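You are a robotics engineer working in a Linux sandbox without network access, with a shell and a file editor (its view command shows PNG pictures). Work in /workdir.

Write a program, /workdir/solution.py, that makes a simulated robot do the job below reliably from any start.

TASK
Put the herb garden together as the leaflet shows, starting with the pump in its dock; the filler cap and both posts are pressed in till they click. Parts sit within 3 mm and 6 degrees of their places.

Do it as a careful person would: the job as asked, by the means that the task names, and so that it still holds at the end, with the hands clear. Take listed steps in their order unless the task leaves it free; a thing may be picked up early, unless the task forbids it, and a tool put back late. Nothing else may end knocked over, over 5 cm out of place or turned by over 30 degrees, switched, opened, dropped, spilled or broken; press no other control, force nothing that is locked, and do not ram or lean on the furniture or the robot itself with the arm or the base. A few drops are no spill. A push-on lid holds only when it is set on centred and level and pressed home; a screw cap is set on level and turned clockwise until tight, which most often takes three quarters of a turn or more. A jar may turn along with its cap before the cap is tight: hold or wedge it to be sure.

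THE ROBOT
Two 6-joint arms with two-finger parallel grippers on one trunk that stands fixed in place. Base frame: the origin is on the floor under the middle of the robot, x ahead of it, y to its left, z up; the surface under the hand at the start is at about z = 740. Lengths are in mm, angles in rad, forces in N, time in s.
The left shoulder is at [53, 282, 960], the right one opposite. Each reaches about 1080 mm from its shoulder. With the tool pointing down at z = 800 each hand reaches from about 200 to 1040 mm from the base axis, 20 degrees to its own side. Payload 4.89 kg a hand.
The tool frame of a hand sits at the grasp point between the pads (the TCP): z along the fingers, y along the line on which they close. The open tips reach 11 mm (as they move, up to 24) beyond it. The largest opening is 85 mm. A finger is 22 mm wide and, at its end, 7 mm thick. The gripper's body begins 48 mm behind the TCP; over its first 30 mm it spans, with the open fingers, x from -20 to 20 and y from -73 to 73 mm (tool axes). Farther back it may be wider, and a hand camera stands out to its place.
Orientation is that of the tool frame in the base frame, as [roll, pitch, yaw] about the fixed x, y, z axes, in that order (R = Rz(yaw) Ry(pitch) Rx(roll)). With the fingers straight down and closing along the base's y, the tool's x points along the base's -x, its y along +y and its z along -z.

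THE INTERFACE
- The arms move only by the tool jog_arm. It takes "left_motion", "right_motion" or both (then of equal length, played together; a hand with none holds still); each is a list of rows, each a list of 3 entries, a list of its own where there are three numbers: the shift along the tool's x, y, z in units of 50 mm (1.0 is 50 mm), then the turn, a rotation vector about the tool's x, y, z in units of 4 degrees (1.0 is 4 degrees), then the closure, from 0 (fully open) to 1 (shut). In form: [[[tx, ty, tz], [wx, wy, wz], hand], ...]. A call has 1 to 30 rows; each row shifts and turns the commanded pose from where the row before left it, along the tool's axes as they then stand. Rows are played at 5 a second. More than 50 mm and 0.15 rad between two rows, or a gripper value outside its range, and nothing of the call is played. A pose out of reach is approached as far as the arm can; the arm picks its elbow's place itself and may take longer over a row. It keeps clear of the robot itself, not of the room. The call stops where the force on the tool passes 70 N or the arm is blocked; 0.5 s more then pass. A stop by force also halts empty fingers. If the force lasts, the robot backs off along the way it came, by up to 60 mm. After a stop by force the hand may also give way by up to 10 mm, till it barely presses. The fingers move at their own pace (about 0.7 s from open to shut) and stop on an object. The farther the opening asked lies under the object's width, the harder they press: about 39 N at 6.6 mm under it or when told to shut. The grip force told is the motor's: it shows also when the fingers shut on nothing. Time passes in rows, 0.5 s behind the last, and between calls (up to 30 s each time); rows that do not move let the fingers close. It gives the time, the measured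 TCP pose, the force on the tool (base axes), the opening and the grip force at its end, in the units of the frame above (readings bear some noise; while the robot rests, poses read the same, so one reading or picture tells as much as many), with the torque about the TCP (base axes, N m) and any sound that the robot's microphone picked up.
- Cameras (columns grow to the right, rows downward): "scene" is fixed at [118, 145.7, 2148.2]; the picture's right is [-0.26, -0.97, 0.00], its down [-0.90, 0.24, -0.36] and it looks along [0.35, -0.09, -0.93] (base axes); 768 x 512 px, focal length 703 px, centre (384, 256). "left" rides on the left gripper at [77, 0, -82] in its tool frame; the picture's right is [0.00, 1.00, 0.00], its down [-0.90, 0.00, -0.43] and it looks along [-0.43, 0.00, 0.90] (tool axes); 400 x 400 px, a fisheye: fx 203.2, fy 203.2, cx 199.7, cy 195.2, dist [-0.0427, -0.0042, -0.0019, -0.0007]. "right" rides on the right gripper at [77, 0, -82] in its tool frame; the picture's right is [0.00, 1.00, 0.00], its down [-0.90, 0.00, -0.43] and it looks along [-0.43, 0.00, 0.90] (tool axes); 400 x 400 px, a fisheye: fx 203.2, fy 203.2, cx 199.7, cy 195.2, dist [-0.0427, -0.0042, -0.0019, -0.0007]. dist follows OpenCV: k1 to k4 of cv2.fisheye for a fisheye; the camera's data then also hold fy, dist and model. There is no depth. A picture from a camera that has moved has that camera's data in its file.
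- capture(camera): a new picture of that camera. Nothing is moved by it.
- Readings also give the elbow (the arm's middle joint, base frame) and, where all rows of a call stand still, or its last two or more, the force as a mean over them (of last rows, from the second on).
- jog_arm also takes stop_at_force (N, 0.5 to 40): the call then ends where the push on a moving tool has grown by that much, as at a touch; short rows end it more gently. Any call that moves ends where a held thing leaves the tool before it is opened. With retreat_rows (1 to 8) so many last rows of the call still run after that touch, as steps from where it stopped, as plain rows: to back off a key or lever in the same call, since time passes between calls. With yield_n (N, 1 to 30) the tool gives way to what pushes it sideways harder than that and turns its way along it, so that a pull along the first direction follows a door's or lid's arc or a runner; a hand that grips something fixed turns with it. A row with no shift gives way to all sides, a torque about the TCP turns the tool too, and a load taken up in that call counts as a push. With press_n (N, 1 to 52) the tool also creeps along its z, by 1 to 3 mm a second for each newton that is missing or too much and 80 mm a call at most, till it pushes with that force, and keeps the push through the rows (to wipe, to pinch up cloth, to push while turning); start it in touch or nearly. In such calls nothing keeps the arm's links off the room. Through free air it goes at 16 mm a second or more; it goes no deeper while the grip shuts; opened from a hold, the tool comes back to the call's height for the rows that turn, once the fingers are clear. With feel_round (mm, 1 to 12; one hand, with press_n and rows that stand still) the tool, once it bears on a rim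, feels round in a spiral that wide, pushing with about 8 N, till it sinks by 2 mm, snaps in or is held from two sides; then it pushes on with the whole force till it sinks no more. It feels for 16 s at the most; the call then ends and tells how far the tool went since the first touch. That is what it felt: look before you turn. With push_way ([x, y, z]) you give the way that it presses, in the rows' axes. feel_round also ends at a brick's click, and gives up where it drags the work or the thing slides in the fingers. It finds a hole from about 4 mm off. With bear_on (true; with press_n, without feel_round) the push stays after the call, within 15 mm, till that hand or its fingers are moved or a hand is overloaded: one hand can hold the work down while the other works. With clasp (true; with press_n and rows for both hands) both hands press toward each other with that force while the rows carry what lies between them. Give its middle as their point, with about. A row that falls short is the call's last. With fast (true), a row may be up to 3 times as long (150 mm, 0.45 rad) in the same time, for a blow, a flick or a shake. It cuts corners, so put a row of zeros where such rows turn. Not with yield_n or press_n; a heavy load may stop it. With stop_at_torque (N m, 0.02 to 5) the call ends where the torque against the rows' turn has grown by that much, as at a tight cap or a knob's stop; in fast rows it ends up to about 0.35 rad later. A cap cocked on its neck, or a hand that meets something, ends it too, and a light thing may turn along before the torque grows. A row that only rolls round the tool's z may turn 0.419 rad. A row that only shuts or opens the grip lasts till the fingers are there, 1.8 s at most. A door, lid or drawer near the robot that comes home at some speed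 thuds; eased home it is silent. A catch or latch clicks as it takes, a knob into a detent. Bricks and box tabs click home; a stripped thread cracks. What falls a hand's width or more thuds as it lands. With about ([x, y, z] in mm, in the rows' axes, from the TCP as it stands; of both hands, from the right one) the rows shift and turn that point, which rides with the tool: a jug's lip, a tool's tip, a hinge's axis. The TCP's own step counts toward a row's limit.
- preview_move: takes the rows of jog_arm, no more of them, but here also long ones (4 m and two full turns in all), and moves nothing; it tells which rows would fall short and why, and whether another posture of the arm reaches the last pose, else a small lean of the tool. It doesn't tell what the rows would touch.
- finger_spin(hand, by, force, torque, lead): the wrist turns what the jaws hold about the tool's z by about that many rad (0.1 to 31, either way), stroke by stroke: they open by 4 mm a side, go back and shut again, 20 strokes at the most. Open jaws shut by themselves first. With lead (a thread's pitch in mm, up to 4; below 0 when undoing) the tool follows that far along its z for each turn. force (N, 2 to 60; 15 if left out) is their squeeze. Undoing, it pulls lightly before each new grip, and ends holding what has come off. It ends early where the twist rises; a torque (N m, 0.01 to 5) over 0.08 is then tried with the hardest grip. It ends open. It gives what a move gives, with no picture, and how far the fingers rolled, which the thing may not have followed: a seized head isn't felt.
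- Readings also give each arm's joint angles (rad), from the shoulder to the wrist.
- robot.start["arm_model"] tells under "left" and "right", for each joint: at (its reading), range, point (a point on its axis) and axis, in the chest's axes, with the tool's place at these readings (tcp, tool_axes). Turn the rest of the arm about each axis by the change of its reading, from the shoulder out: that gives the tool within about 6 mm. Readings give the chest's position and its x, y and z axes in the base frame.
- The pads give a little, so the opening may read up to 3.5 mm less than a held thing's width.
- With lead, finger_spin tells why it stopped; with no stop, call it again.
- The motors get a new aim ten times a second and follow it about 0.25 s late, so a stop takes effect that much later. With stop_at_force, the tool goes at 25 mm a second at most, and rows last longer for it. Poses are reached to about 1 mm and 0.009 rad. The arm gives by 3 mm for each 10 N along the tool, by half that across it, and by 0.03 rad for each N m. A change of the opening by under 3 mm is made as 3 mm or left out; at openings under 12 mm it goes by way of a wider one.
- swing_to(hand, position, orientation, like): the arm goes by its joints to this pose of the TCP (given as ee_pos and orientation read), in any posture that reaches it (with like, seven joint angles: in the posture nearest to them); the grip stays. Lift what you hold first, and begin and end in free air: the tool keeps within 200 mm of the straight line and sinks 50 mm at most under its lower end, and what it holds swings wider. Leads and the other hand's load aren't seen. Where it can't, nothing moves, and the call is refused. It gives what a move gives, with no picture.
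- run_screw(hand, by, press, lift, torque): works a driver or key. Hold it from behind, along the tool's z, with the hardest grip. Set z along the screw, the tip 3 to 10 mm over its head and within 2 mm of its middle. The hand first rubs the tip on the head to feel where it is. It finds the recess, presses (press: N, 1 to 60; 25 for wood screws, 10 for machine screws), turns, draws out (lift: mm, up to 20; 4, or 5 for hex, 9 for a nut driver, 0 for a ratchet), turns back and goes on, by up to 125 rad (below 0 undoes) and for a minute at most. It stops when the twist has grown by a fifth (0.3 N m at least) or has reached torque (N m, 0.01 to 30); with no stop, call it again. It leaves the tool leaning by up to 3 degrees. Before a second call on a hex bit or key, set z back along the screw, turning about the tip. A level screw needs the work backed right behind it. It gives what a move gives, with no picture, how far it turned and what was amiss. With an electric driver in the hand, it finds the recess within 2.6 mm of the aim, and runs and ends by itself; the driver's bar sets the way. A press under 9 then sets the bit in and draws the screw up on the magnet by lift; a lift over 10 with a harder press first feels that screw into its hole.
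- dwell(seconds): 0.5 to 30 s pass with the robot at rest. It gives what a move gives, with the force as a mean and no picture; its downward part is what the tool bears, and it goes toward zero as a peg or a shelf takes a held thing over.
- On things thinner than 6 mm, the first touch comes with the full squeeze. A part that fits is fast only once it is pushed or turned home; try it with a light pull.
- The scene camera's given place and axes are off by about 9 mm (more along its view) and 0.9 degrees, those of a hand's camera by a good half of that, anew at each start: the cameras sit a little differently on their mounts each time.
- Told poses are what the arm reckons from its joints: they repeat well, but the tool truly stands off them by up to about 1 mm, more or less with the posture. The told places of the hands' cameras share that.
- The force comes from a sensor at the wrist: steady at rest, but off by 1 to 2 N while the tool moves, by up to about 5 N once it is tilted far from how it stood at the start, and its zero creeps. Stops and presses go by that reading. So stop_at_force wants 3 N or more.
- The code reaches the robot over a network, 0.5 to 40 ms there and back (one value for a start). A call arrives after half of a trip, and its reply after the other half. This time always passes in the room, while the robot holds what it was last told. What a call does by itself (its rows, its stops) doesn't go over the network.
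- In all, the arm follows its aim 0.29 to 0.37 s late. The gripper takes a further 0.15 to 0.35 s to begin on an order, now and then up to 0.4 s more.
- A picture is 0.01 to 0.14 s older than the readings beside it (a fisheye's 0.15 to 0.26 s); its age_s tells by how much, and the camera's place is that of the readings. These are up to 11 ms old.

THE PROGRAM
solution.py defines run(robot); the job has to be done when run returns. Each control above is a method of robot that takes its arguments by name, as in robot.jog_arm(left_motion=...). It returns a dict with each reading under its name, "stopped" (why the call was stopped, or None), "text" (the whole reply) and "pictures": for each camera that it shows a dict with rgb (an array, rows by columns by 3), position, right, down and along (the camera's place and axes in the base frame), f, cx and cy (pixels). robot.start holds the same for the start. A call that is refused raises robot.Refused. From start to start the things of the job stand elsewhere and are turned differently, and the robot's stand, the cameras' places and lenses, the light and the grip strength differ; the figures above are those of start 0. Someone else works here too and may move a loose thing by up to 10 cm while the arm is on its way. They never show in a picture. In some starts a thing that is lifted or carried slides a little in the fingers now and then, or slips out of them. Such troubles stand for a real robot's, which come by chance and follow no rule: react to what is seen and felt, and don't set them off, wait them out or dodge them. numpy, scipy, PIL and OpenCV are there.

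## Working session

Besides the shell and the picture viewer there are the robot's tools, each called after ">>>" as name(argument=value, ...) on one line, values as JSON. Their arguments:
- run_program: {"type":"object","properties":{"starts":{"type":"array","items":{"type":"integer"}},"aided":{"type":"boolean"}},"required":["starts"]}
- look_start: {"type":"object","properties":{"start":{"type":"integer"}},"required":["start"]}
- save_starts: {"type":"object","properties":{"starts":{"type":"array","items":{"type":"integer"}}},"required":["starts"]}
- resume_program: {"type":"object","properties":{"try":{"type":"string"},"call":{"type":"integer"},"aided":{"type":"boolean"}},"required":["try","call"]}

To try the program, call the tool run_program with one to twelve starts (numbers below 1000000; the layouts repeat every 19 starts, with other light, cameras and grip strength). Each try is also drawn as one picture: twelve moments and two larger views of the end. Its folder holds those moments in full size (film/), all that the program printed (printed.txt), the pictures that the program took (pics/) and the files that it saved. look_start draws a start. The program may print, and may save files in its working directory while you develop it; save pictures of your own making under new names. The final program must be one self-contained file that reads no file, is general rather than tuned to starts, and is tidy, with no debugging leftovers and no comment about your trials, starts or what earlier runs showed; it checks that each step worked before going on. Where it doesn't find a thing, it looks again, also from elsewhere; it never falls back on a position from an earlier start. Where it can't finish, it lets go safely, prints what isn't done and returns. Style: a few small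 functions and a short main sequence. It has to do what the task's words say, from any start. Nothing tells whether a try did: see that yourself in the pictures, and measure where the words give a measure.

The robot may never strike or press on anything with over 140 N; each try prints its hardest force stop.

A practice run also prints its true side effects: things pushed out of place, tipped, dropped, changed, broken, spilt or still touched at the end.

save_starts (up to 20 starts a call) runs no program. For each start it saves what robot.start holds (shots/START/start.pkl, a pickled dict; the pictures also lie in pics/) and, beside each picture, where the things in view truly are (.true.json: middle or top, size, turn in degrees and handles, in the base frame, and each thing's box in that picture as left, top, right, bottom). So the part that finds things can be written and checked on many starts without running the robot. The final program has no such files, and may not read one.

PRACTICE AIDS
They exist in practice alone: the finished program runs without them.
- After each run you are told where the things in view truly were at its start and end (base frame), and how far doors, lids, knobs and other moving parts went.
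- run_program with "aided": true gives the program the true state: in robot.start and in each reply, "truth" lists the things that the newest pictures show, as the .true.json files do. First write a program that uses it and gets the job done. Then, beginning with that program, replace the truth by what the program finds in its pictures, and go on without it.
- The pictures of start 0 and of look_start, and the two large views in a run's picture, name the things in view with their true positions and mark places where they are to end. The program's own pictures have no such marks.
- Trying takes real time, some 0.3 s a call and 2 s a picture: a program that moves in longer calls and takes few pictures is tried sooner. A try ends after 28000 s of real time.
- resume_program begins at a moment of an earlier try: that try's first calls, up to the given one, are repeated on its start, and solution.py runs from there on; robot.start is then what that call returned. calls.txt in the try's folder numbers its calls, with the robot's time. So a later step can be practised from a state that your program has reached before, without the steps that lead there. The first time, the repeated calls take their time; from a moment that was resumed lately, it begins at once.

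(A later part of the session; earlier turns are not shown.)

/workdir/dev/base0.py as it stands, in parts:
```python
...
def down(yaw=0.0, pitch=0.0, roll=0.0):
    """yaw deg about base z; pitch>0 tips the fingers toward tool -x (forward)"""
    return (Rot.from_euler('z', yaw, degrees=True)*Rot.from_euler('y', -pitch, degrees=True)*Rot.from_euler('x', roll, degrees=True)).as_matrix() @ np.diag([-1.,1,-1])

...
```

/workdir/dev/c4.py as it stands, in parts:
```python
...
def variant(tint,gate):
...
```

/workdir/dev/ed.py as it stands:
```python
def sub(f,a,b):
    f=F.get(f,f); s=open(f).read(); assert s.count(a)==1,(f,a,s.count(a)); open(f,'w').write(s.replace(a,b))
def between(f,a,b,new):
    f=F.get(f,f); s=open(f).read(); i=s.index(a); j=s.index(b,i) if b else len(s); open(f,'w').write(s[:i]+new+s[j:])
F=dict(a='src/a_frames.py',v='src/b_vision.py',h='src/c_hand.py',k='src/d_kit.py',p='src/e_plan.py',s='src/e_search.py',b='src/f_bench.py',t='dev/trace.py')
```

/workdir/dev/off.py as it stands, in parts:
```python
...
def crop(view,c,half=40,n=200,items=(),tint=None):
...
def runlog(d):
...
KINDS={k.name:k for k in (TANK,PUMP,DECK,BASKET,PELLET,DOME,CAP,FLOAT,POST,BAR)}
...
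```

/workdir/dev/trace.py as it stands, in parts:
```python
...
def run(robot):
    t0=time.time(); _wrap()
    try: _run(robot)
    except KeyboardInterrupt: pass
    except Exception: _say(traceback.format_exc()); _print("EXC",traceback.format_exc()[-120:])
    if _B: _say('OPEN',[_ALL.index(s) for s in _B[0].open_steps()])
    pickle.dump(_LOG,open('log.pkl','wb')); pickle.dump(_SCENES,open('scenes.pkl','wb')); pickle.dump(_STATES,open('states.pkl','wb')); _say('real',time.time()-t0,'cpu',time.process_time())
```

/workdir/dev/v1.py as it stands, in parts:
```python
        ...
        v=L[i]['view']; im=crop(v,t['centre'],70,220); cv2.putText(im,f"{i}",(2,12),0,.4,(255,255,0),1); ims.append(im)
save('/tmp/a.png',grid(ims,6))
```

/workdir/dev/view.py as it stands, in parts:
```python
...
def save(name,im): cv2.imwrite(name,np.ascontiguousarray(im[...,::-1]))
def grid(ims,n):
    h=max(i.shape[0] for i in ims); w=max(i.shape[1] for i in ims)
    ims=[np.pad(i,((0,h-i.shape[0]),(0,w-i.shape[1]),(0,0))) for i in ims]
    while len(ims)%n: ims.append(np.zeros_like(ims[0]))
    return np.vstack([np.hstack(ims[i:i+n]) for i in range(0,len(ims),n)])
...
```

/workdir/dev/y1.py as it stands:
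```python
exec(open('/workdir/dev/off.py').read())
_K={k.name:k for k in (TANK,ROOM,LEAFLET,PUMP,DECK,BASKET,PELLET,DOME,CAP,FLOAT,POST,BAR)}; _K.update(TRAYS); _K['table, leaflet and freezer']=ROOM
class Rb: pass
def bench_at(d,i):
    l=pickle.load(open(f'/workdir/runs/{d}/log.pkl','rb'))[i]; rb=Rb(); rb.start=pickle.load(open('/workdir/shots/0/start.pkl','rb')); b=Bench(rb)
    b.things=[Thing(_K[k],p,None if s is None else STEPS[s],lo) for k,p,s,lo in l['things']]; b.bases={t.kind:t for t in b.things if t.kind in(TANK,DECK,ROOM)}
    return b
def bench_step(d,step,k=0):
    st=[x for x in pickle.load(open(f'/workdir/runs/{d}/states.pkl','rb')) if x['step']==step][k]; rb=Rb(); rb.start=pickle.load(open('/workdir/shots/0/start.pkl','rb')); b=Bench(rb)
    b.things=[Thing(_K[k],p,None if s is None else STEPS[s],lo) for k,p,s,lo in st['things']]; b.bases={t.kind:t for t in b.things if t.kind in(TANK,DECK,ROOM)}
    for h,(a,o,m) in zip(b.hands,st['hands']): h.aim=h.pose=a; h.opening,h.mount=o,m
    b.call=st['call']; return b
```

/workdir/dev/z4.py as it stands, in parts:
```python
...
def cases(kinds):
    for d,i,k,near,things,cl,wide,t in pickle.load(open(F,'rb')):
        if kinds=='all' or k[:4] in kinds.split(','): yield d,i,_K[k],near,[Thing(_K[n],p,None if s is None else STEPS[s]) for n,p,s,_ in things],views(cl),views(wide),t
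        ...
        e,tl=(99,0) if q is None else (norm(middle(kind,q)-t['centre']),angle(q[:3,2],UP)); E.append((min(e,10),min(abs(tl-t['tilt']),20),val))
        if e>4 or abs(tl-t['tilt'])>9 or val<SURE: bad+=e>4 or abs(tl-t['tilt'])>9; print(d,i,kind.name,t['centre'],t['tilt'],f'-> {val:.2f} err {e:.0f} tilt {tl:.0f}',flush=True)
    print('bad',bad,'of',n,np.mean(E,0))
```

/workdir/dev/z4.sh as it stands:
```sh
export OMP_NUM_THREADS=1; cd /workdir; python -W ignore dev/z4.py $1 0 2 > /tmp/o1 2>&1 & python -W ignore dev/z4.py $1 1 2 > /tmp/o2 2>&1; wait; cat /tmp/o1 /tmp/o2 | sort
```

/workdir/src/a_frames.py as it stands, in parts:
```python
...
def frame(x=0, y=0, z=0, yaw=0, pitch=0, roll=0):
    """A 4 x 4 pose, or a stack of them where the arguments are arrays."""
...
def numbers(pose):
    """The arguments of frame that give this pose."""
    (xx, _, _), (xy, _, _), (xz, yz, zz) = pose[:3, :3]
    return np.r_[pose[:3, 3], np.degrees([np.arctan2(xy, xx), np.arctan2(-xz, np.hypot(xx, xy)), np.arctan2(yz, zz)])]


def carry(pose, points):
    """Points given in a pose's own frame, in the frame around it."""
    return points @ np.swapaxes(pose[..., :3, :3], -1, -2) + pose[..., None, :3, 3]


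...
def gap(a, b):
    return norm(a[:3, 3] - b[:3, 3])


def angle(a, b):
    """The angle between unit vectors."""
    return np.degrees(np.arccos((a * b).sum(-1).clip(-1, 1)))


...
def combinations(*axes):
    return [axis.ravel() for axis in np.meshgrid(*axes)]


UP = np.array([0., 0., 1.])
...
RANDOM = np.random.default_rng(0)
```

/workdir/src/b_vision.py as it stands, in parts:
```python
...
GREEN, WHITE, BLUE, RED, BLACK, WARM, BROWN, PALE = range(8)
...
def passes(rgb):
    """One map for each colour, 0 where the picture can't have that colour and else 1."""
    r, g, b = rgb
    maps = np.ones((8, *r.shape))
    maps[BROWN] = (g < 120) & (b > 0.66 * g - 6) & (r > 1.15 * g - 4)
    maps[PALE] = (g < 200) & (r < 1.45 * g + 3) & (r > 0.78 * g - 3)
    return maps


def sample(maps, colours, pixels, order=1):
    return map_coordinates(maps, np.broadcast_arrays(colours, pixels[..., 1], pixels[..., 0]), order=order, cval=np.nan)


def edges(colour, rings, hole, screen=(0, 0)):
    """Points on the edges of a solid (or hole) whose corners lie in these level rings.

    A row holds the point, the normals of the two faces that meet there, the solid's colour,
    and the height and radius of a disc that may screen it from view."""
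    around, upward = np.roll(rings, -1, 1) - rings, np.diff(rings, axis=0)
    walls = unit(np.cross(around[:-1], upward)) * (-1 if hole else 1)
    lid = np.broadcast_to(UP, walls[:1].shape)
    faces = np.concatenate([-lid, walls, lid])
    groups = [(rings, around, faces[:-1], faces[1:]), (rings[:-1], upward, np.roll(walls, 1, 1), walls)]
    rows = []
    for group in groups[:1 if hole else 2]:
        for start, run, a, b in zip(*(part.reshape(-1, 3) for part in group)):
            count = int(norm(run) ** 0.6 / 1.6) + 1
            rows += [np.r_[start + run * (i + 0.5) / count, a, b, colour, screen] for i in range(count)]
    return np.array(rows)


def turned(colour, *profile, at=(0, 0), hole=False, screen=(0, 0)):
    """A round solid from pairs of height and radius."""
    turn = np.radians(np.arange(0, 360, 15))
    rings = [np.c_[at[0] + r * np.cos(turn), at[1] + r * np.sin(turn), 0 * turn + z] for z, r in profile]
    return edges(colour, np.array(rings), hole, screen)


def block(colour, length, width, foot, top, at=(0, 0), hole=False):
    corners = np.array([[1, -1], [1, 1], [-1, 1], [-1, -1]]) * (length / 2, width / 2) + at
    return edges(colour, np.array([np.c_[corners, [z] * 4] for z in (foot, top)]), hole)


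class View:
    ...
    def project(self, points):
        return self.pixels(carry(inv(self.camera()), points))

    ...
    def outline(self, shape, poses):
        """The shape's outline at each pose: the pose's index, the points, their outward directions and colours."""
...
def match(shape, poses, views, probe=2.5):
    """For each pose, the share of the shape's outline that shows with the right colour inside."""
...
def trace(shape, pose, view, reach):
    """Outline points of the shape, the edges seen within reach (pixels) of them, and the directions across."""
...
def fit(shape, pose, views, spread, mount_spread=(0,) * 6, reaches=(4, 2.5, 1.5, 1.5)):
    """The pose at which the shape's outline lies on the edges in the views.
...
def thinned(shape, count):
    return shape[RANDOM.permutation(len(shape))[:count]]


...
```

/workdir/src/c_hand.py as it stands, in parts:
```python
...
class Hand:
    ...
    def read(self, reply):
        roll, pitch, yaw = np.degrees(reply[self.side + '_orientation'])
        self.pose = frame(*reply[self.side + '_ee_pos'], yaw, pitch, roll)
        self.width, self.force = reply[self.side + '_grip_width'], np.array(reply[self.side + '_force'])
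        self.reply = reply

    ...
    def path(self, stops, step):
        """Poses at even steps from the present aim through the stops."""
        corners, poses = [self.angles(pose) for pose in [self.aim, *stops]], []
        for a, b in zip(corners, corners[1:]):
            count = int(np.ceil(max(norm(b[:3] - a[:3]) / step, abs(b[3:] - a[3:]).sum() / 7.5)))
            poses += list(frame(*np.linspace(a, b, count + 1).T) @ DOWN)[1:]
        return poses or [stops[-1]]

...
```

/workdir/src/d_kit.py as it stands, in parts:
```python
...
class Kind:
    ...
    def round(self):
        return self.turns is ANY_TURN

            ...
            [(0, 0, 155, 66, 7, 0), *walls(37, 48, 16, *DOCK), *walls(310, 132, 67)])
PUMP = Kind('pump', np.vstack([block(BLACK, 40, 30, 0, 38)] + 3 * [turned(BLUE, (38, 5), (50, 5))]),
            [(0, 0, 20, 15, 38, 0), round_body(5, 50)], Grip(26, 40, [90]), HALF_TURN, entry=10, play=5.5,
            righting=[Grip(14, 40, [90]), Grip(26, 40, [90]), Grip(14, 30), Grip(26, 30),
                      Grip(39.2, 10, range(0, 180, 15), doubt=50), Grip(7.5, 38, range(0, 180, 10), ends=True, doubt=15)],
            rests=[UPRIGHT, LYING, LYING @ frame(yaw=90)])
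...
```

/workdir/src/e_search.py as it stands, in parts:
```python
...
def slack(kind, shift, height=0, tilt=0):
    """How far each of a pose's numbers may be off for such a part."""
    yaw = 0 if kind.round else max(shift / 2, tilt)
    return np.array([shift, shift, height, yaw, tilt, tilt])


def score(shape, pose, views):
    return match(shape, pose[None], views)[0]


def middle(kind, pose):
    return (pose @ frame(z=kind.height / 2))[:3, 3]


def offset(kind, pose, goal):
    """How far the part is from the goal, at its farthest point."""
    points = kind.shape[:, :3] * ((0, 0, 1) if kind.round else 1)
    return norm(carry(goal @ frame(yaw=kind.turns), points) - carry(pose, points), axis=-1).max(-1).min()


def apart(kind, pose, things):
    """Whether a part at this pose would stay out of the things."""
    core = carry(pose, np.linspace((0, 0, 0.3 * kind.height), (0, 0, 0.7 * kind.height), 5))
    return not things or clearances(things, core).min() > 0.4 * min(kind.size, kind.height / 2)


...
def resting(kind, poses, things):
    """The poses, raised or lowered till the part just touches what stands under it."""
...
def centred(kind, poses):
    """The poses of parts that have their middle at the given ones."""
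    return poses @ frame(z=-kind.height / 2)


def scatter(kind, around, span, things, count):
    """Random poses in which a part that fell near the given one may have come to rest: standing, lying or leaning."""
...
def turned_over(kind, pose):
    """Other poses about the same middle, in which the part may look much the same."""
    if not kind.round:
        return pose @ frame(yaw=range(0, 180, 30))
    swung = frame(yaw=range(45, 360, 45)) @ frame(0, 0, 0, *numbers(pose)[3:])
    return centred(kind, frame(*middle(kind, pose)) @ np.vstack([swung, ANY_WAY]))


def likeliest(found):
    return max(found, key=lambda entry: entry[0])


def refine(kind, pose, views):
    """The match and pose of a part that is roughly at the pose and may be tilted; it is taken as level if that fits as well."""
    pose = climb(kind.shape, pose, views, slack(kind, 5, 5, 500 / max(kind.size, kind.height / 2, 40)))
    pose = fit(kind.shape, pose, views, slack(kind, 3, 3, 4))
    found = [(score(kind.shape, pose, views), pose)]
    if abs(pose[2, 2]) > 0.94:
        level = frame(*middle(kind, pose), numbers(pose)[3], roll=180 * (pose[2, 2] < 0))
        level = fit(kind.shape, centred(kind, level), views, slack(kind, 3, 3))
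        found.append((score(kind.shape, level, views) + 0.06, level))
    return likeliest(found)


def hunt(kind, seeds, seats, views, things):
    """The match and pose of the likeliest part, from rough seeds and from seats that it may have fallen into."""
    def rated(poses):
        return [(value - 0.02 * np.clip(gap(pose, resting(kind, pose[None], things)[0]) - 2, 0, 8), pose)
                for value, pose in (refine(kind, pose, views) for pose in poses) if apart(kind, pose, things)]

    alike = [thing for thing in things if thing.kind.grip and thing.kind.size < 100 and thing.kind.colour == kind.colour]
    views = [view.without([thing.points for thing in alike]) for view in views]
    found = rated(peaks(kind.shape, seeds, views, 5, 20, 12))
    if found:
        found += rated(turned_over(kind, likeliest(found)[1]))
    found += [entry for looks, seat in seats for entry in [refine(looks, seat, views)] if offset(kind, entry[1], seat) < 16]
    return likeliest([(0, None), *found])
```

```bash
cd /workdir && export OMP_NUM_THREADS=1 && cat > /tmp/s.py <<'E'
exec(open('/workdir/dev/off.py').read())
runs=[d for d in sorted(os.listdir('/workdir/runs')) if d[:3] in('018','019','015','016')]
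for d in runs:
    L=runlog(d); out={}
    for l in L:
        if 'confirm' not in l: continue
        n,part,p0,p=l['confirm']
        if part and n in('pump','basket','post') and len(out.get(n,[]))<8:
            v=l['view']; sh=KINDS[n].shape; _,P,O,C=v.outline(sh,p[None]); k=C==BLACK
            px=v.project(carry(p,P[k]-2.5*O[k])); rgb=sample(v.rgb,np.arange(3)[:,None],px); out.setdefault(n,[]).append(rgb)
    print(d,*[f"{n} max {np.nanpercentile(np.hstack(x).max(0),[50,90]).round()} r-g {np.nanpercentile(np.hstack(x)[0]-np.hstack(x)[1],[10,90]).round()} b-r {np.nanpercentile(np.hstack(x)[2]-np.hstack(x)[0],[10,90]).round()}" for n,x in out.items()])
E
python -W ignore /tmp/s.py
```

```text
015_start1 pump max [69. 78.] r-g [2. 7.] b-r [-12.  -2.]
015_start12 pump max [66. 87.] r-g [0. 7.] b-r [-10.   2.] basket max [23. 58.] r-g [-0.  4.] b-r [-8.  1.] post max [52. 70.] r-g [1. 8.] b-r [-11.  -0.]
015_start2 pump max [61. 81.] r-g [2. 8.] b-r [-12.  -2.] basket max [17. 47.] r-g [0. 4.] b-r [-5. -0.] post max [58. 68.] r-g [3. 7.] b-r [-12.  -5.]
015_start5 pump max [64. 85.] r-g [2. 8.] b-r [-12.  -2.] basket max [19. 54.] r-g [0. 4.] b-r [-6.  0.] post max [59. 69.] r-g [0. 6.] b-r [-10.  -0.]
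015_start6 pump max [50. 68.] r-g [-1.  5.] b-r [-7.  1.] basket max [22. 43.] r-g [-2.  2.] b-r [-3.  2.] post max [53. 58.] r-g [-0.  4.] b-r [-5. -1.]
015_start7 pump max [38. 49.] r-g [2. 5.] b-r [-7. -4.] basket max [22. 65.] r-g [1. 6.] b-r [-12.  -2.] post max [104. 108.] r-g [12. 15.] b-r [-30. -25.]
016_start38 pump max [26. 63.] r-g [-0.  5.] b-r [-9.  1.] basket max [20. 59.] r-g [-0.  5.] b-r [-7.  1.]
016_start41 pump max [48. 64.] r-g [0. 3.] b-r [-4. -0.] basket max [14. 41.] r-g [-0.  3.] b-r [-4. -0.] post max [46. 55.] r-g [1. 3.] b-r [-4. -2.]
016_start42 pump max [65. 83.] r-g [2. 7.] b-r [-12.  -2.] basket max [24. 61.] r-g [-0.  5.] b-r [-8.  1.] post max [68. 70.] r-g [4. 9.] b-r [-12.  -9.]
016_start46 pump max [55. 68.] r-g [2. 5.] b-r [-8. -3.] basket max [19. 43.] r-g [0. 3.] b-r [-5. -1.] post max [39. 62.] r-g [2. 5.] b-r [-9. -4.]
016_start48 pump max [56. 79.] r-g [-2.  5.] b-r [-8.  4.] basket max [22. 50.] r-g [-1.  4.] b-r [-6.  2.] post max [68. 72.] r-g [5. 6.] b-r [-9. -6.]
016_start53 pump max [55. 85.] r-g [0. 8.] b-r [-16.  -1.] basket max [24. 59.] r-g [1. 7.] b-r [-13.  -2.] post max [66. 72.] r-g [4. 8.] b-r [-16.  -8.]
018_start190 pump max [55. 83.] r-g [2. 6.] b-r [-11.  -5.] basket max [21. 56.] r-g [-2.  2.] b-r [-4.  3.] post max [67. 76.] r-g [5. 6.] b-r [-11.  -9.]
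018_start193 pump max [60. 75.] r-g [2. 6.] b-r [-9. -4.] basket max [14. 44.] r-g [-0.  3.] b-r [-5. -1.] post max [57. 59.] r-g [3. 6.] b-r [-9. -6.]
018_start198 pump max [51. 71.] r-g [-1.  3.] b-r [-3.  2.] basket max [17. 44.] r-g [-0.  2.] b-r [-3.  0.] post max [58. 60.] r-g [2. 3.] b-r [-4. -3.]
018_start200 pump max [59. 80.] r-g [2. 7.] b-r [-12.  -3.] basket max [18. 55.] r-g [1. 4.] b-r [-6. -2.] post max [76. 83.] r-g [6. 9.] b-r [-14. -11.]
018_start203 pump max [41. 63.] r-g [1. 4.] b-r [-7. -2.] basket max [17. 47.] r-g [0. 3.] b-r [-5. -1.] post max [57. 59.] r-g [3. 5.] b-r [-8. -6.]
018_start205 pump max [48. 76.] r-g [-1.  5.] b-r [-7.  3.] basket max [19. 49.] r-g [-1.  3.] b-r [-5.  2.]
018_start207 pump max [53. 70.] r-g [2. 5.] b-r [-8. -4.] basket max [15. 49.] r-g [-0.  4.] b-r [-6.  0.] post max [65. 67.] r-g [5. 6.] b-r [-11.  -8.]
018_start208 pump max [49. 77.] r-g [2. 4.] b-r [-5. -0.] basket max [20. 51.] r-g [-0.  2.] b-r [-3.  1.] post max [56. 58.] r-g [3. 4.] b-r [-5. -3.]
019_start57 pump max [52. 69.] r-g [-1.  4.] b-r [-7. -1.]
019_start58 pump max [60. 81.] r-g [0. 8.] b-r [-13.   1.]
019_start59 pump max [55. 74.] r-g [0. 6.] b-r [-8. -0.]
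019_start60 pump max [56. 94.] r-g [-4.  4.] b-r [-4.  7.]
019_start61 pump max [48. 77.] r-g [1. 6.] b-r [-8. -0.]
019_start62 pump max [ 85. 146.] r-g [-10.  39.] b-r [-68.   7.]
```

```bash
cd /workdir && export OMP_NUM_THREADS=1 && cat > /tmp/variant.py <<'E'
PUMP.shape=np.vstack(3*[block(BLACK, 40, 30, 0, 38)] + [turned(BLUE, (38, 5), (50, 5))])
_p=passes
def passes(rgb):
    m=_p(rgb); r,g,b=rgb; m[BLACK]=(g<120)&(abs(r-b)<.28*g+8); return m
E
time bash dev/z4.sh pump
```

```text
015_start1 45 pump [870.0, -141.0, 774.0] 68 -> 0.70 err 11 tilt 110
016_start48 25 pump [672.0, 419.0, 769.0] 0 -> 0.57 err 1 tilt 0
017_start1 12 pump [867.0, -140.0, 774.0] 70 -> 0.67 err 8 tilt 31
017_start1 126 pump [863.0, -139.0, 771.0] 90 -> 0.68 err 10 tilt 101
017_start1 138 pump [863.0, -139.0, 771.0] 90 -> 0.62 err 11 tilt 99
017_start1 27 pump [861.0, -141.0, 767.0] 90 -> 0.52 err 10 tilt 34
017_start1 33 pump [861.0, -141.0, 767.0] 90 -> 0.67 err 9 tilt 137
018_start203 23 pump [721.0, 17.0, 762.0] 90 -> 0.56 err 11 tilt 118
019_start57 117 pump [652.0, -71.0, 760.0] 90 -> 0.77 err 8 tilt 0
019_start57 199 pump [703.0, 269.0, 772.0] 90 -> 0.50 err 2 tilt 91
019_start57 58 pump [583.0, 412.0, 759.0] 90 -> 0.59 err 2 tilt 84
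019_start62 24 pump [906.0, -141.0, 765.0] 105 -> 0.69 err 4 tilt 103
bad 3 of 35 [2.14 2.11 0.76]
bad 6 of 35 [2.79 4.61 0.74]
real	6m43.824s
user	13m15.105s
sys	0m3.845s
```

```bash
cd /workdir && export OMP_NUM_THREADS=1 && cp -r src tmp/src_019 && python - <<'E'
exec(open('dev/ed.py').read())
sub('v',"def edges(colour, rings, hole, screen=(0, 0)):","def edges(colour, rings, hole, screen=(0, 0), density=1):")
sub('v',"count = int(norm(run) ** 0.6 / 1.6) + 1","count = int(density * norm(run) ** 0.6 / 1.6) + 1")
sub('v',"at=(0, 0), hole=False):\n    corners","at=(0, 0), hole=False, density=1):\n    corners")
sub('v',"for z in (foot, top)]), hole)","for z in (foot, top)]), hole, density=density)")
sub('v',"    maps[BROWN] =","    maps[BLACK] = (g < 120) & (abs(r - b) < 0.28 * g + 8)\n    maps[BROWN] =")
sub('k',"np.vstack([block(BLACK, 40, 30, 0, 38)] + 3 * [turned(BLUE, (38, 5), (50, 5))])","np.vstack([block(BLACK, 40, 30, 0, 38, density=2.5), turned(BLUE, (38, 5), (50, 5))])")
sub('s',"        return pose @ frame(yaw=range(0, 180, 30))\n","""        centre = frame(z=kind.bodies[0][4] / 2)
        return pose @ centre @ Rotation.create_group('O').as_matrix() @ inv(centre)
""")
sub('s',"""        centre = frame(z=kind.bodies[0][4] / 2)
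        return pose @ centre @ Rotation.create_group('O').as_matrix() @ inv(centre)
""","""        sides = frame(0, 0, kind.bodies[0][4] / 2, (0, 0, 0, 90, 180, 270), (0, 180, 90, 90, 90, 90))
        return (pose @ sides[:, None] @ frame(0, 0, -kind.bodies[0][4] / 2, (0, 90))).reshape(-1, 4, 4)
""")
E
rm /tmp/variant.py; time bash dev/z4.sh pump
```

```text
015_start1 36 pump [870.0, -141.0, 774.0] 68 -> 0.79 err 2 tilt 59
016_start46 25 pump [750.0, 97.0, 760.0] 90 -> 0.55 err 3 tilt 88
016_start46 35 pump [751.0, 97.0, 760.0] 90 -> 0.54 err 3 tilt 90
016_start46 45 pump [752.0, 96.0, 760.0] 90 -> 0.51 err 8 tilt 110
016_start48 25 pump [672.0, 419.0, 769.0] 0 -> 0.55 err 5 tilt 22
017_start1 126 pump [863.0, -139.0, 771.0] 90 -> 0.65 err 10 tilt 102
017_start1 138 pump [863.0, -139.0, 771.0] 90 -> 0.60 err 11 tilt 98
017_start1 21 pump [861.0, -141.0, 767.0] 90 -> 0.55 err 2 tilt 94
017_start1 27 pump [861.0, -141.0, 767.0] 90 -> 0.54 err 9 tilt 17
017_start1 33 pump [861.0, -141.0, 767.0] 90 -> 0.64 err 10 tilt 138
018_start200 34 pump [696.0, -57.0, 760.0] 90 -> 0.60 err 2 tilt 89
018_start203 23 pump [721.0, 17.0, 762.0] 90 -> 0.59 err 11 tilt 73
019_start57 199 pump [703.0, 269.0, 772.0] 90 -> 0.53 err 2 tilt 90
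019_start57 58 pump [583.0, 412.0, 759.0] 90 -> 0.59 err 4 tilt 89
019_start61 26 pump [600.0, 327.0, 769.0] 0 -> 0.54 err 1 tilt 0
bad 4 of 35 [2.39 3.1  0.73]
bad 5 of 35 [2.29 2.66 0.73]
real	7m18.137s
user	14m20.275s
sys	0m3.837s
```

```bash
cd /workdir && export OMP_NUM_THREADS=1 && cat > dev/z6.py <<'E'
# z6.py RUN:i ... : a close benchmark case, with the found pose drawn
import sys; A=sys.argv[1:]; sys.argv=['x','none']; __name__='z'
exec(open('/workdir/dev/z4.py').read())
if os.path.exists('/tmp/variant.py'): exec(open('/tmp/variant.py').read())
ims=[]
for d,i,kind,near,o,vs,wide,t in cases('all'):
    if f'{d}:{i}' not in A: continue
    t0=time.time(); val,q=hunt(kind,np.vstack([[near],scatter(kind,near,6,o,6000)]),[],vs,o); print(d,i,t,f'{val:.2f}',middle(kind,q),angle(q[:3,2],UP),time.time()-t0)
    for v in vs:
        im=crop(v,t['centre'],55,220,[(kind.shape,q)]); cv2.putText(im,f"{i} {score(kind.shape,q,[v]):.2f}",(2,12),0,.4,(255,255,0),1); ims.append(im)
save('/tmp/a.png',grid(ims,6))
E
python -W ignore dev/z6.py 016_start46:25 016_start46:45 016_start48:25 017_start1:126 017_start1:27 017_start1:33 018_start203:23 019_start57:199
```

```text
016_start46 25 {'name': 'water pump', 'centre': [750.0, 97.0, 760.0], 'size': [40.0, 30.0, 50.0], 'yaw': 8.0, 'tilt': 90, 'foot_top_z': [740.0, 780.0]} 0.67 [750.22  97.31 756.97] 88.08078633188738 11.32901644706726
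016_start46 45 {'name': 'water pump', 'centre': [752.0, 96.0, 760.0], 'size': [40.0, 30.0, 50.0], 'yaw': 138.0, 'tilt': 90, 'foot_top_z': [740.0, 780.0]} 0.62 [750.46  95.79 758.92] 93.21860357110383 11.245220422744751
016_start48 25 {'name': 'water pump', 'centre': [672.0, 419.0, 769.0], 'size': [40.0, 30.0, 50.0], 'yaw': -1.0, 'tilt': 0, 'foot_top_z': [744.0, 794.0]} 0.54 [672.64 421.   770.3 ] 10.112665378203674 12.651427507400513
017_start1 27 {'name': 'water pump', 'centre': [861.0, -141.0, 767.0], 'size': [40.0, 30.0, 50.0], 'yaw': 180.0, 'tilt': 90, 'foot_top_z': [747.0, 787.0]} 0.54 [ 851.99 -138.85  767.45] 98.75320023664811 12.191426277160645
017_start1 33 {'name': 'water pump', 'centre': [861.0, -141.0, 767.0], 'size': [40.0, 30.0, 50.0], 'yaw': 180.0, 'tilt': 90, 'foot_top_z': [747.0, 787.0]} 0.64 [ 866.77 -141.95  778.19] 133.91216688306022 13.004931688308716
017_start1 126 {'name': 'water pump', 'centre': [863.0, -139.0, 771.0], 'size': [40.0, 30.0, 50.0], 'yaw': -90.0, 'tilt': 90, 'foot_top_z': [747.0, 795.0]} 0.64 [ 853.54 -136.38  768.72] 101.25211832073431 13.385239362716675
018_start203 23 {'name': 'water pump', 'centre': [721.0, 17.0, 762.0], 'size': [40.0, 30.0, 50.0], 'yaw': -78.0, 'tilt': 90, 'foot_top_z': [747.0, 777.0]} 0.57 [718.39  19.45 771.81] 73.61083003701894 13.819745302200317
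019_start57 199 {'name': 'water pump', 'centre': [703.0, 269.0, 772.0], 'size': [40.0, 30.0, 50.0], 'yaw': -107.0, 'tilt': 90, 'foot_top_z': [757.0, 787.0]} 0.53 [702.67 269.53 769.68] 90.01530166044877 13.259057998657227
```

View /tmp/a.png

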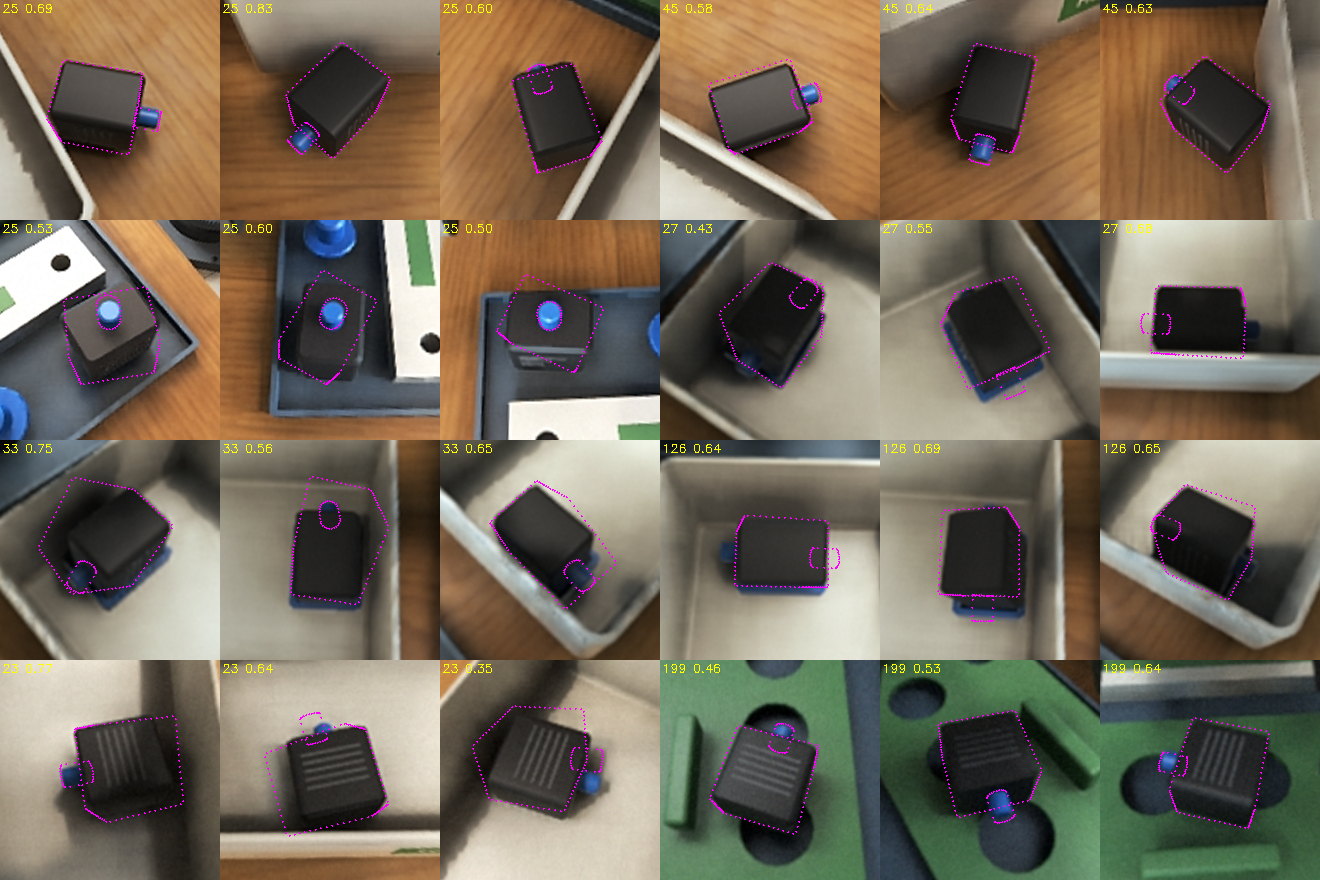

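```bash
cd /workdir && export OMP_NUM_THREADS=1 && cat > /tmp/s.py <<'E'
import sys; sys.argv=['x','none']; __name__='z'
exec(open('/workdir/dev/z4.py').read())
import cProfile,pstats
for d,i,kind,near,o,vs,wide,t in cases('pump'):
    if f'{d}:{i}'!='018_start203:23': continue
    cProfile.run("hunt(kind,np.vstack([[near],scatter(kind,near,6,o,6000)]),[],vs,o)",'/tmp/prof'); pstats.Stats('/tmp/prof').sort_stats('cumtime').print_stats(22)
E
python -W ignore /tmp/s.py | cut -c1-150 | tail -30
```

```text
         5473341 function calls (5471563 primitive calls) in 15.040 seconds

   Ordered by: cumulative time
   List reduced from 332 to 22 due to restriction <22>

   ncalls  tottime  percall  cumtime  percall filename:lineno(function)
        1    0.000    0.000   15.040   15.040 {built-in method builtins.exec}
        1    0.000    0.000   15.040   15.040 <string>:1(<module>)
        1    0.000    0.000   14.974   14.974 /workdir/src/e_search.py:103(hunt)
        2    0.001    0.000   13.827    6.913 /workdir/src/e_search.py:105(rated)
       34    0.000    0.000   13.658    0.402 /workdir/src/e_search.py:107(<genexpr>)
       32    0.001    0.000   13.658    0.427 /workdir/src/e_search.py:91(refine)
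      291    0.860    0.003    7.854    0.027 /workdir/src/b_vision.py:126(match)
       32    0.028    0.001    6.900    0.216 /workdir/src/b_vision.py:196(climb)
       32    0.003    0.000    6.706    0.210 /workdir/src/b_vision.py:155(fit)
    13777    0.314    0.000    4.958    0.000 /workdir/src/b_vision.py:168(misfit)
```

```bash
cd /workdir && export OMP_NUM_THREADS=1 && cat > /tmp/s.py <<'E'
import sys; part=int(sys.argv[1]); sys.argv=['x','none']; __name__='z'
exec(open('/workdir/dev/z4.py').read())
C=[c for c in cases('all') if c[7]['tilt']>20]
C=[c for j,c in enumerate(C) if j%4==part]
def mk(steps,count,top,last=0.2,pts=500,probe=.7):
    def climb(shape, pose, views, spread):
        shape, middle = thinned(shape, pts), shape[:, :3].mean(0)
        for share in np.geomspace(1, last, steps):
            def moved(shifts): return frame(*shifts[:3]) @ pose @ frame(*middle, *shifts[3:]) @ frame(*-middle)
            shifts = np.vstack([np.zeros(6), RANDOM.normal(size=(count, 6)) * spread * share])
            pose = moved(shifts[np.argsort(-match(shape, moved(shifts.T), views, 1.5 + probe * share * spread[0]))[:top]].mean(0))
        return pose
    return climb
VAR={'old':mk(8,120,1),'8x120/6':mk(8,120,6),'16x60/4':mk(16,60,4),'16x60/8':mk(16,60,8),'24x40/5':mk(24,40,5),'24x40/3':mk(24,40,3),'24x40/5 .35':mk(24,40,5,.35)}
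R={k:[] for k in VAR}; T=Counter()
for d,i,kind,near,o,vs,wide,t in C:
    q=frame(*(t['centre']-middle(kind,near)))@near
    val,q=likeliest([refine(kind,p,vs) for p in [q,*turned_over(kind,q)]])
    if norm(middle(kind,q)-t['centre'])>4: continue
    mid=frame(z=kind.height/2); S=[frame(*RANDOM.normal(size=3)*4)@q@mid@frame(0,0,0,*RANDOM.normal(size=3)*14*min(1,40/max(kind.size,kind.height/2)))@inv(mid) for _ in range(4)]
    for k,f in VAR.items():
        t0=time.time(); P=[f(kind.shape,s,vs,slack(kind, 5, 5, 500 / max(kind.size, kind.height / 2, 40))) for s in S]; T[k]+=time.time()-t0
        R[k]+=[(score(kind.shape,p,vs)-val,offset(kind,p,q)<4.5) for p in P]
for k in VAR: print(k,np.mean(R[k],0).round(3).tolist(),len(R[k]),round(T[k]))
E
(python -W ignore /tmp/s.py 0 > /tmp/o1 & python -W ignore /tmp/s.py 1 >/tmp/o2; wait; cat /tmp/o1 /tmp/o2)
```

```text
bash:  7825 Killed                     python -W ignore /tmp/s.py 1 > /tmp/o2
bash:  7824 Killed                     python -W ignore /tmp/s.py 0 > /tmp/o1
```

```bash
cd /workdir && export OMP_NUM_THREADS=1 && sed -i 's/^C=\[c for c in cases(.all.) if c\[7\]\[.tilt.\]>20\]/C=(c for c in cases("all") if c[7]["tilt"]>20)/; s/^C=\[c for j,c in enumerate(C) if j%4==part\]/C=(c for j,c in enumerate(C) if j%4==part)/' /tmp/s.py && (python -W ignore /tmp/s.py 0 > /tmp/o1 & python -W ignore /tmp/s.py 1 >/tmp/o2; wait; cat /tmp/o1 /tmp/o2)
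```

```text
old [0.028, 0.75] 64 12
8x120/6 [0.023, 0.719] 64 12
16x60/4 [0.023, 0.703] 64 13
16x60/8 [0.018, 0.719] 64 12
24x40/5 [0.02, 0.75] 64 13
24x40/3 [0.02, 0.781] 64 13
24x40/5 .35 [0.012, 0.641] 64 13
old [0.024, 0.571] 56 10
8x120/6 [0.023, 0.661] 56 10
16x60/4 [0.027, 0.643] 56 11
16x60/8 [0.021, 0.679] 56 11
24x40/5 [0.026, 0.714] 56 11
24x40/3 [0.023, 0.732] 56 12
24x40/5 .35 [0.01, 0.518] 56 12
```

```bash
cd /workdir && export OMP_NUM_THREADS=1 && cat > /tmp/s.py <<'E'
import sys; A=sys.argv[1:]; sys.argv=['x','none']; __name__='z'
exec(open('/workdir/dev/z4.py').read())
ims=[]
for d,i,kind,near,o,vs,wide,t in cases('pump'):
    if f'{d}:{i}' not in A: continue
    az,yaw=combinations(range(0,360,10),range(0,180,30))
    S=centred(kind,frame(*t['centre'],az,t['tilt'])@frame(yaw=yaw))
    sc=match(kind.shape,S,vs,3); print(d,i,t['centre'],t['tilt'])
    for k in np.argsort(-sc)[:2]:
        p=climb(kind.shape,S[k],vs,slack(kind,3,3,6)); f=fit(kind.shape,p,vs,slack(kind,3,3,4))
        print('  climb',score(kind.shape,p,vs).round(2),middle(kind,p),numbers(p)[3:],'fit',score(kind.shape,f,vs).round(2),middle(kind,f),numbers(f)[3:],'rest',gap(f,resting(kind,f[None],o)[0]).round(),apart(kind,f,o))
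        if k==sc.argmax():
          for v in vs:
            im=crop(v,t['centre'],45,220,[(kind.shape,f)]); cv2.putText(im,f"{i} {score(kind.shape,f,[v]):.2f}",(2,12),0,.4,(255,255,0),1); ims.append(im)
save('/tmp/a.png',grid(ims,6))
E
python -W ignore /tmp/s.py  016_start48:25 017_start1:126 017_start1:27 017_start1:33 018_start203:23 016_start46:45
```

```text
016_start46 45 [752.0, 96.0, 760.0] 90
  climb 0.67 [749.9   95.84 758.15] [174.65  85.69  37.08] fit 0.67 [750.53  95.72 759.01] [-83.63  85.49 139.47] rest 2.0 True
  climb 0.72 [751.31  96.7  756.84] [ 45.39  85.51 -95.75] fit 0.62 [750.46  95.79 758.93] [ -21.19   86.54 -159.18] rest 54.0 True
016_start48 25 [672.0, 419.0, 769.0] 0
  climb 0.63 [672.06 420.08 764.45] [0.29 0.25 0.27] fit 0.52 [671.91 419.1  768.09] [-2.01 -0.11  2.29] rest 2.0 True
  climb 0.6 [672.29 420.05 764.49] [-179.21    1.84   -1.82] fit 0.52 [671.9  419.1  768.12] [178.04   0.07  -2.32] rest 1.0 True
017_start1 27 [861.0, -141.0, 767.0] 90
  climb 0.63 [ 862.27 -139.18  764.24] [17.31 83.04 19.19] fit 0.52 [ 861.44 -138.39  764.93] [83.01 82.91 85.34] rest 13.0 True
  climb 0.67 [ 861.45 -137.86  766.78] [94.5  76.86 95.7 ] fit 0.52 [ 861.32 -138.59  764.98] [85.28 80.44 89.43] rest 12.0 True
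017_start1 33 [861.0, -141.0, 767.0] 90
  climb 0.69 [ 861.52 -140.88  766.95] [128.2   85.74 129.74] fit 0.64 [ 861.03 -139.63  766.6 ] [167.09  85.54 167.23] rest 1.0 True
  climb 0.69 [ 862.74 -140.96  766.86] [37.32 83.58 37.91] fit 0.66 [ 862.32 -139.74  766.97] [64.27 84.7  65.56] rest 8.0 True
017_start1 126 [863.0, -139.0, 771.0] 90
  climb 0.71 [ 862.76 -136.9   768.99] [-116.92   79.63 -118.59] fit 0.65 [ 862.97 -137.72  765.18] [-100.65   77.23 -100.23] rest 13.0 True
  climb 0.72 [ 862.71 -137.75  768.27] [-102.8    76.82 -101.46] fit 0.61 [ 862.27 -138.88  766.79] [-90.95  71.98 -90.37] rest 12.0 True
018_start203 23 [721.0, 17.0, 762.0] 90
  climb 0.67 [720.12  17.75 762.12] [100.85 -13.75  76.86] fit 0.53 [720.21  16.38 758.17] [102.48 -12.45  78.99] rest 11.0 True
  climb 0.69 [720.24  17.59 763.04] [102.96 -14.27  77.95] fit 0.54 [720.18  16.49 758.19] [102.33 -12.87  79.13] rest 12.0 True
```

View /tmp/a.png

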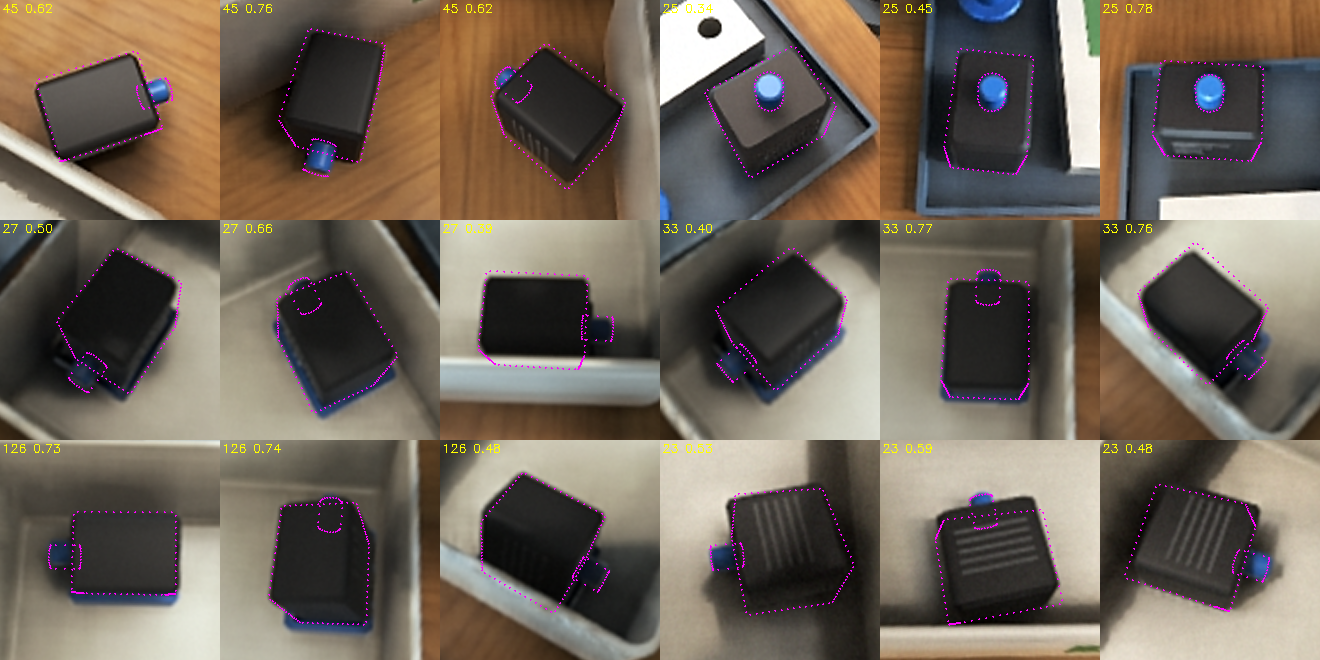

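```bash
cd /workdir && export OMP_NUM_THREADS=1 && python - <<'E'
exec(open('dev/ed.py').read())
sub('k',"block(BLACK, 40, 30, 0, 38, density=2.5)","block(BLACK, 38.6, 28.6, 0.7, 37.3, density=2.5)")
between('s',"def refine(","def hunt(",'''def settled(kind, pose):
    """The pose turned about the part's middle, so that it has the lowest of its flat faces straight down."""
    axes = pose[:3, :3].T[2 * kind.round:]
    lowest = axes[abs(axes[:, 2]).argmax()]
    turn = frame()
    turn[:3, :3] = Rotation.align_vectors(UP * np.sign(lowest[2]), lowest)[0].as_matrix()
    return frame(*middle(kind, pose)) @ turn @ frame(*-middle(kind, pose)) @ pose


def refine(kind, pose, views):
    """The match and pose of a part that is roughly at the pose and may be tilted; it is taken as level if that fits as well."""
    rough = climb(kind.shape, pose, views, slack(kind, 5, 5, 500 / max(kind.size, kind.height / 2, 40)))
    found = [(rough, -0.07), (fit(kind.shape, rough, views, slack(kind, 3, 3, 4)), 0)]
    level = settled(kind, rough)
    if np.trace(inv(level) @ rough) > 3.85:
        found.append((fit(kind.shape, level, views, np.r_[3, 3, 3, 3 * (abs(level[2, 2::-1]) > 0.5) * (not kind.round)]), 0.06))
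    return likeliest([(score(kind.shape, pose, views) + bonus, pose) for pose, bonus in found])


''')
E
sed -n '/^def refine/,/^def hunt/p' src/e_search.py | tail -5; cat dev/ed.py; time bash dev/z4.sh pump
```

```text
        found.append((fit(kind.shape, level, views, np.r_[3, 3, 3, 3 * (abs(level[2, 2::-1]) > 0.5) * (not kind.round)]), 0.06))
    return likeliest([(score(kind.shape, pose, views) + bonus, pose) for pose, bonus in found])


def hunt(kind, seeds, seats, views, things):
def sub(f,a,b):
    f=F.get(f,f); s=open(f).read(); assert s.count(a)==1,(f,a,s.count(a)); open(f,'w').write(s.replace(a,b))
def between(f,a,b,new):
    f=F.get(f,f); s=open(f).read(); i=s.index(a); j=s.index(b,i) if b else len(s); open(f,'w').write(s[:i]+new+s[j:])
F=dict(a='src/a_frames.py',v='src/b_vision.py',h='src/c_hand.py',k='src/d_kit.py',p='src/e_plan.py',s='src/e_search.py',b='src/f_bench.py',t='dev/trace.py')
016_start38 23 pump [564.0, 415.0, 769.0] 0 -> 0.58 err 0 tilt 0
016_start48 25 pump [672.0, 419.0, 769.0] 0 -> 0.55 err 7 tilt 22
017_start1 138 pump [863.0, -139.0, 771.0] 90 -> 0.63 err 8 tilt 0
017_start1 21 pump [861.0, -141.0, 767.0] 90 -> 0.61 err 9 tilt 111
017_start1 27 pump [861.0, -141.0, 767.0] 90 -> 0.55 err 9 tilt 100
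017_start1 33 pump [861.0, -141.0, 767.0] 90 -> 0.64 err 11 tilt 23
019_start57 199 pump [703.0, 269.0, 772.0] 90 -> 0.53 err 2 tilt 90
019_start57 40 pump [712.0, -3.0, 772.0] 0 -> 0.59 err 11 tilt 19
bad 1 of 35 [1.79 0.97 0.8 ]
bad 5 of 35 [2.61 3.06 0.79]
real	7m34.284s
user	14m51.532s
sys	0m3.571s
```

```bash
cd /workdir && export OMP_NUM_THREADS=1 && python -W ignore dev/z6.py 019_start57:40 016_start48:25 017_start1:138 017_start1:21 016_start38:23 019_start61:26
```

```text
016_start38 23 {'name': 'water pump', 'centre': [564.0, 415.0, 769.0], 'size': [40.0, 30.0, 50.0], 'yaw': -3.0, 'tilt': 0, 'foot_top_z': [744.0, 794.0]} 0.59 [563.89 414.6  768.45] 1.7075472925031877e-06 13.731402397155762
016_start48 25 {'name': 'water pump', 'centre': [672.0, 419.0, 769.0], 'size': [40.0, 30.0, 50.0], 'yaw': -1.0, 'tilt': 0, 'foot_top_z': [744.0, 794.0]} 0.50 [672.24 408.7  770.98] 25.34413304171921 11.697410345077515
017_start1 21 {'name': 'water pump', 'centre': [861.0, -141.0, 767.0], 'size': [40.0, 30.0, 50.0], 'yaw': 180.0, 'tilt': 90, 'foot_top_z': [747.0, 787.0]} 0.57 [ 860.21 -144.71  767.26] 89.99999999999999 11.292019128799438
017_start1 138 {'name': 'water pump', 'centre': [863.0, -139.0, 771.0], 'size': [40.0, 30.0, 50.0], 'yaw': -90.0, 'tilt': 90, 'foot_top_z': [747.0, 795.0]} 0.62 [ 852.99 -134.56  766.03] 90.0 10.791167259216309
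019_start57 40 {'name': 'water pump', 'centre': [712.0, -3.0, 772.0], 'size': [40.0, 30.0, 50.0], 'yaw': 34.0, 'tilt': 0, 'foot_top_z': [747.0, 797.0]} 0.50 [706.65  -0.21 782.07] 20.85298679811408 10.574976921081543
019_start61 26 {'name': 'water pump', 'centre': [600.0, 327.0, 769.0], 'size': [40.0, 30.0, 50.0], 'yaw': 21.0, 'tilt': 0, 'foot_top_z': [744.0, 794.0]} 0.64 [600.01 326.02 769.84] 3.078324659199975e-06 11.30591344833374
```

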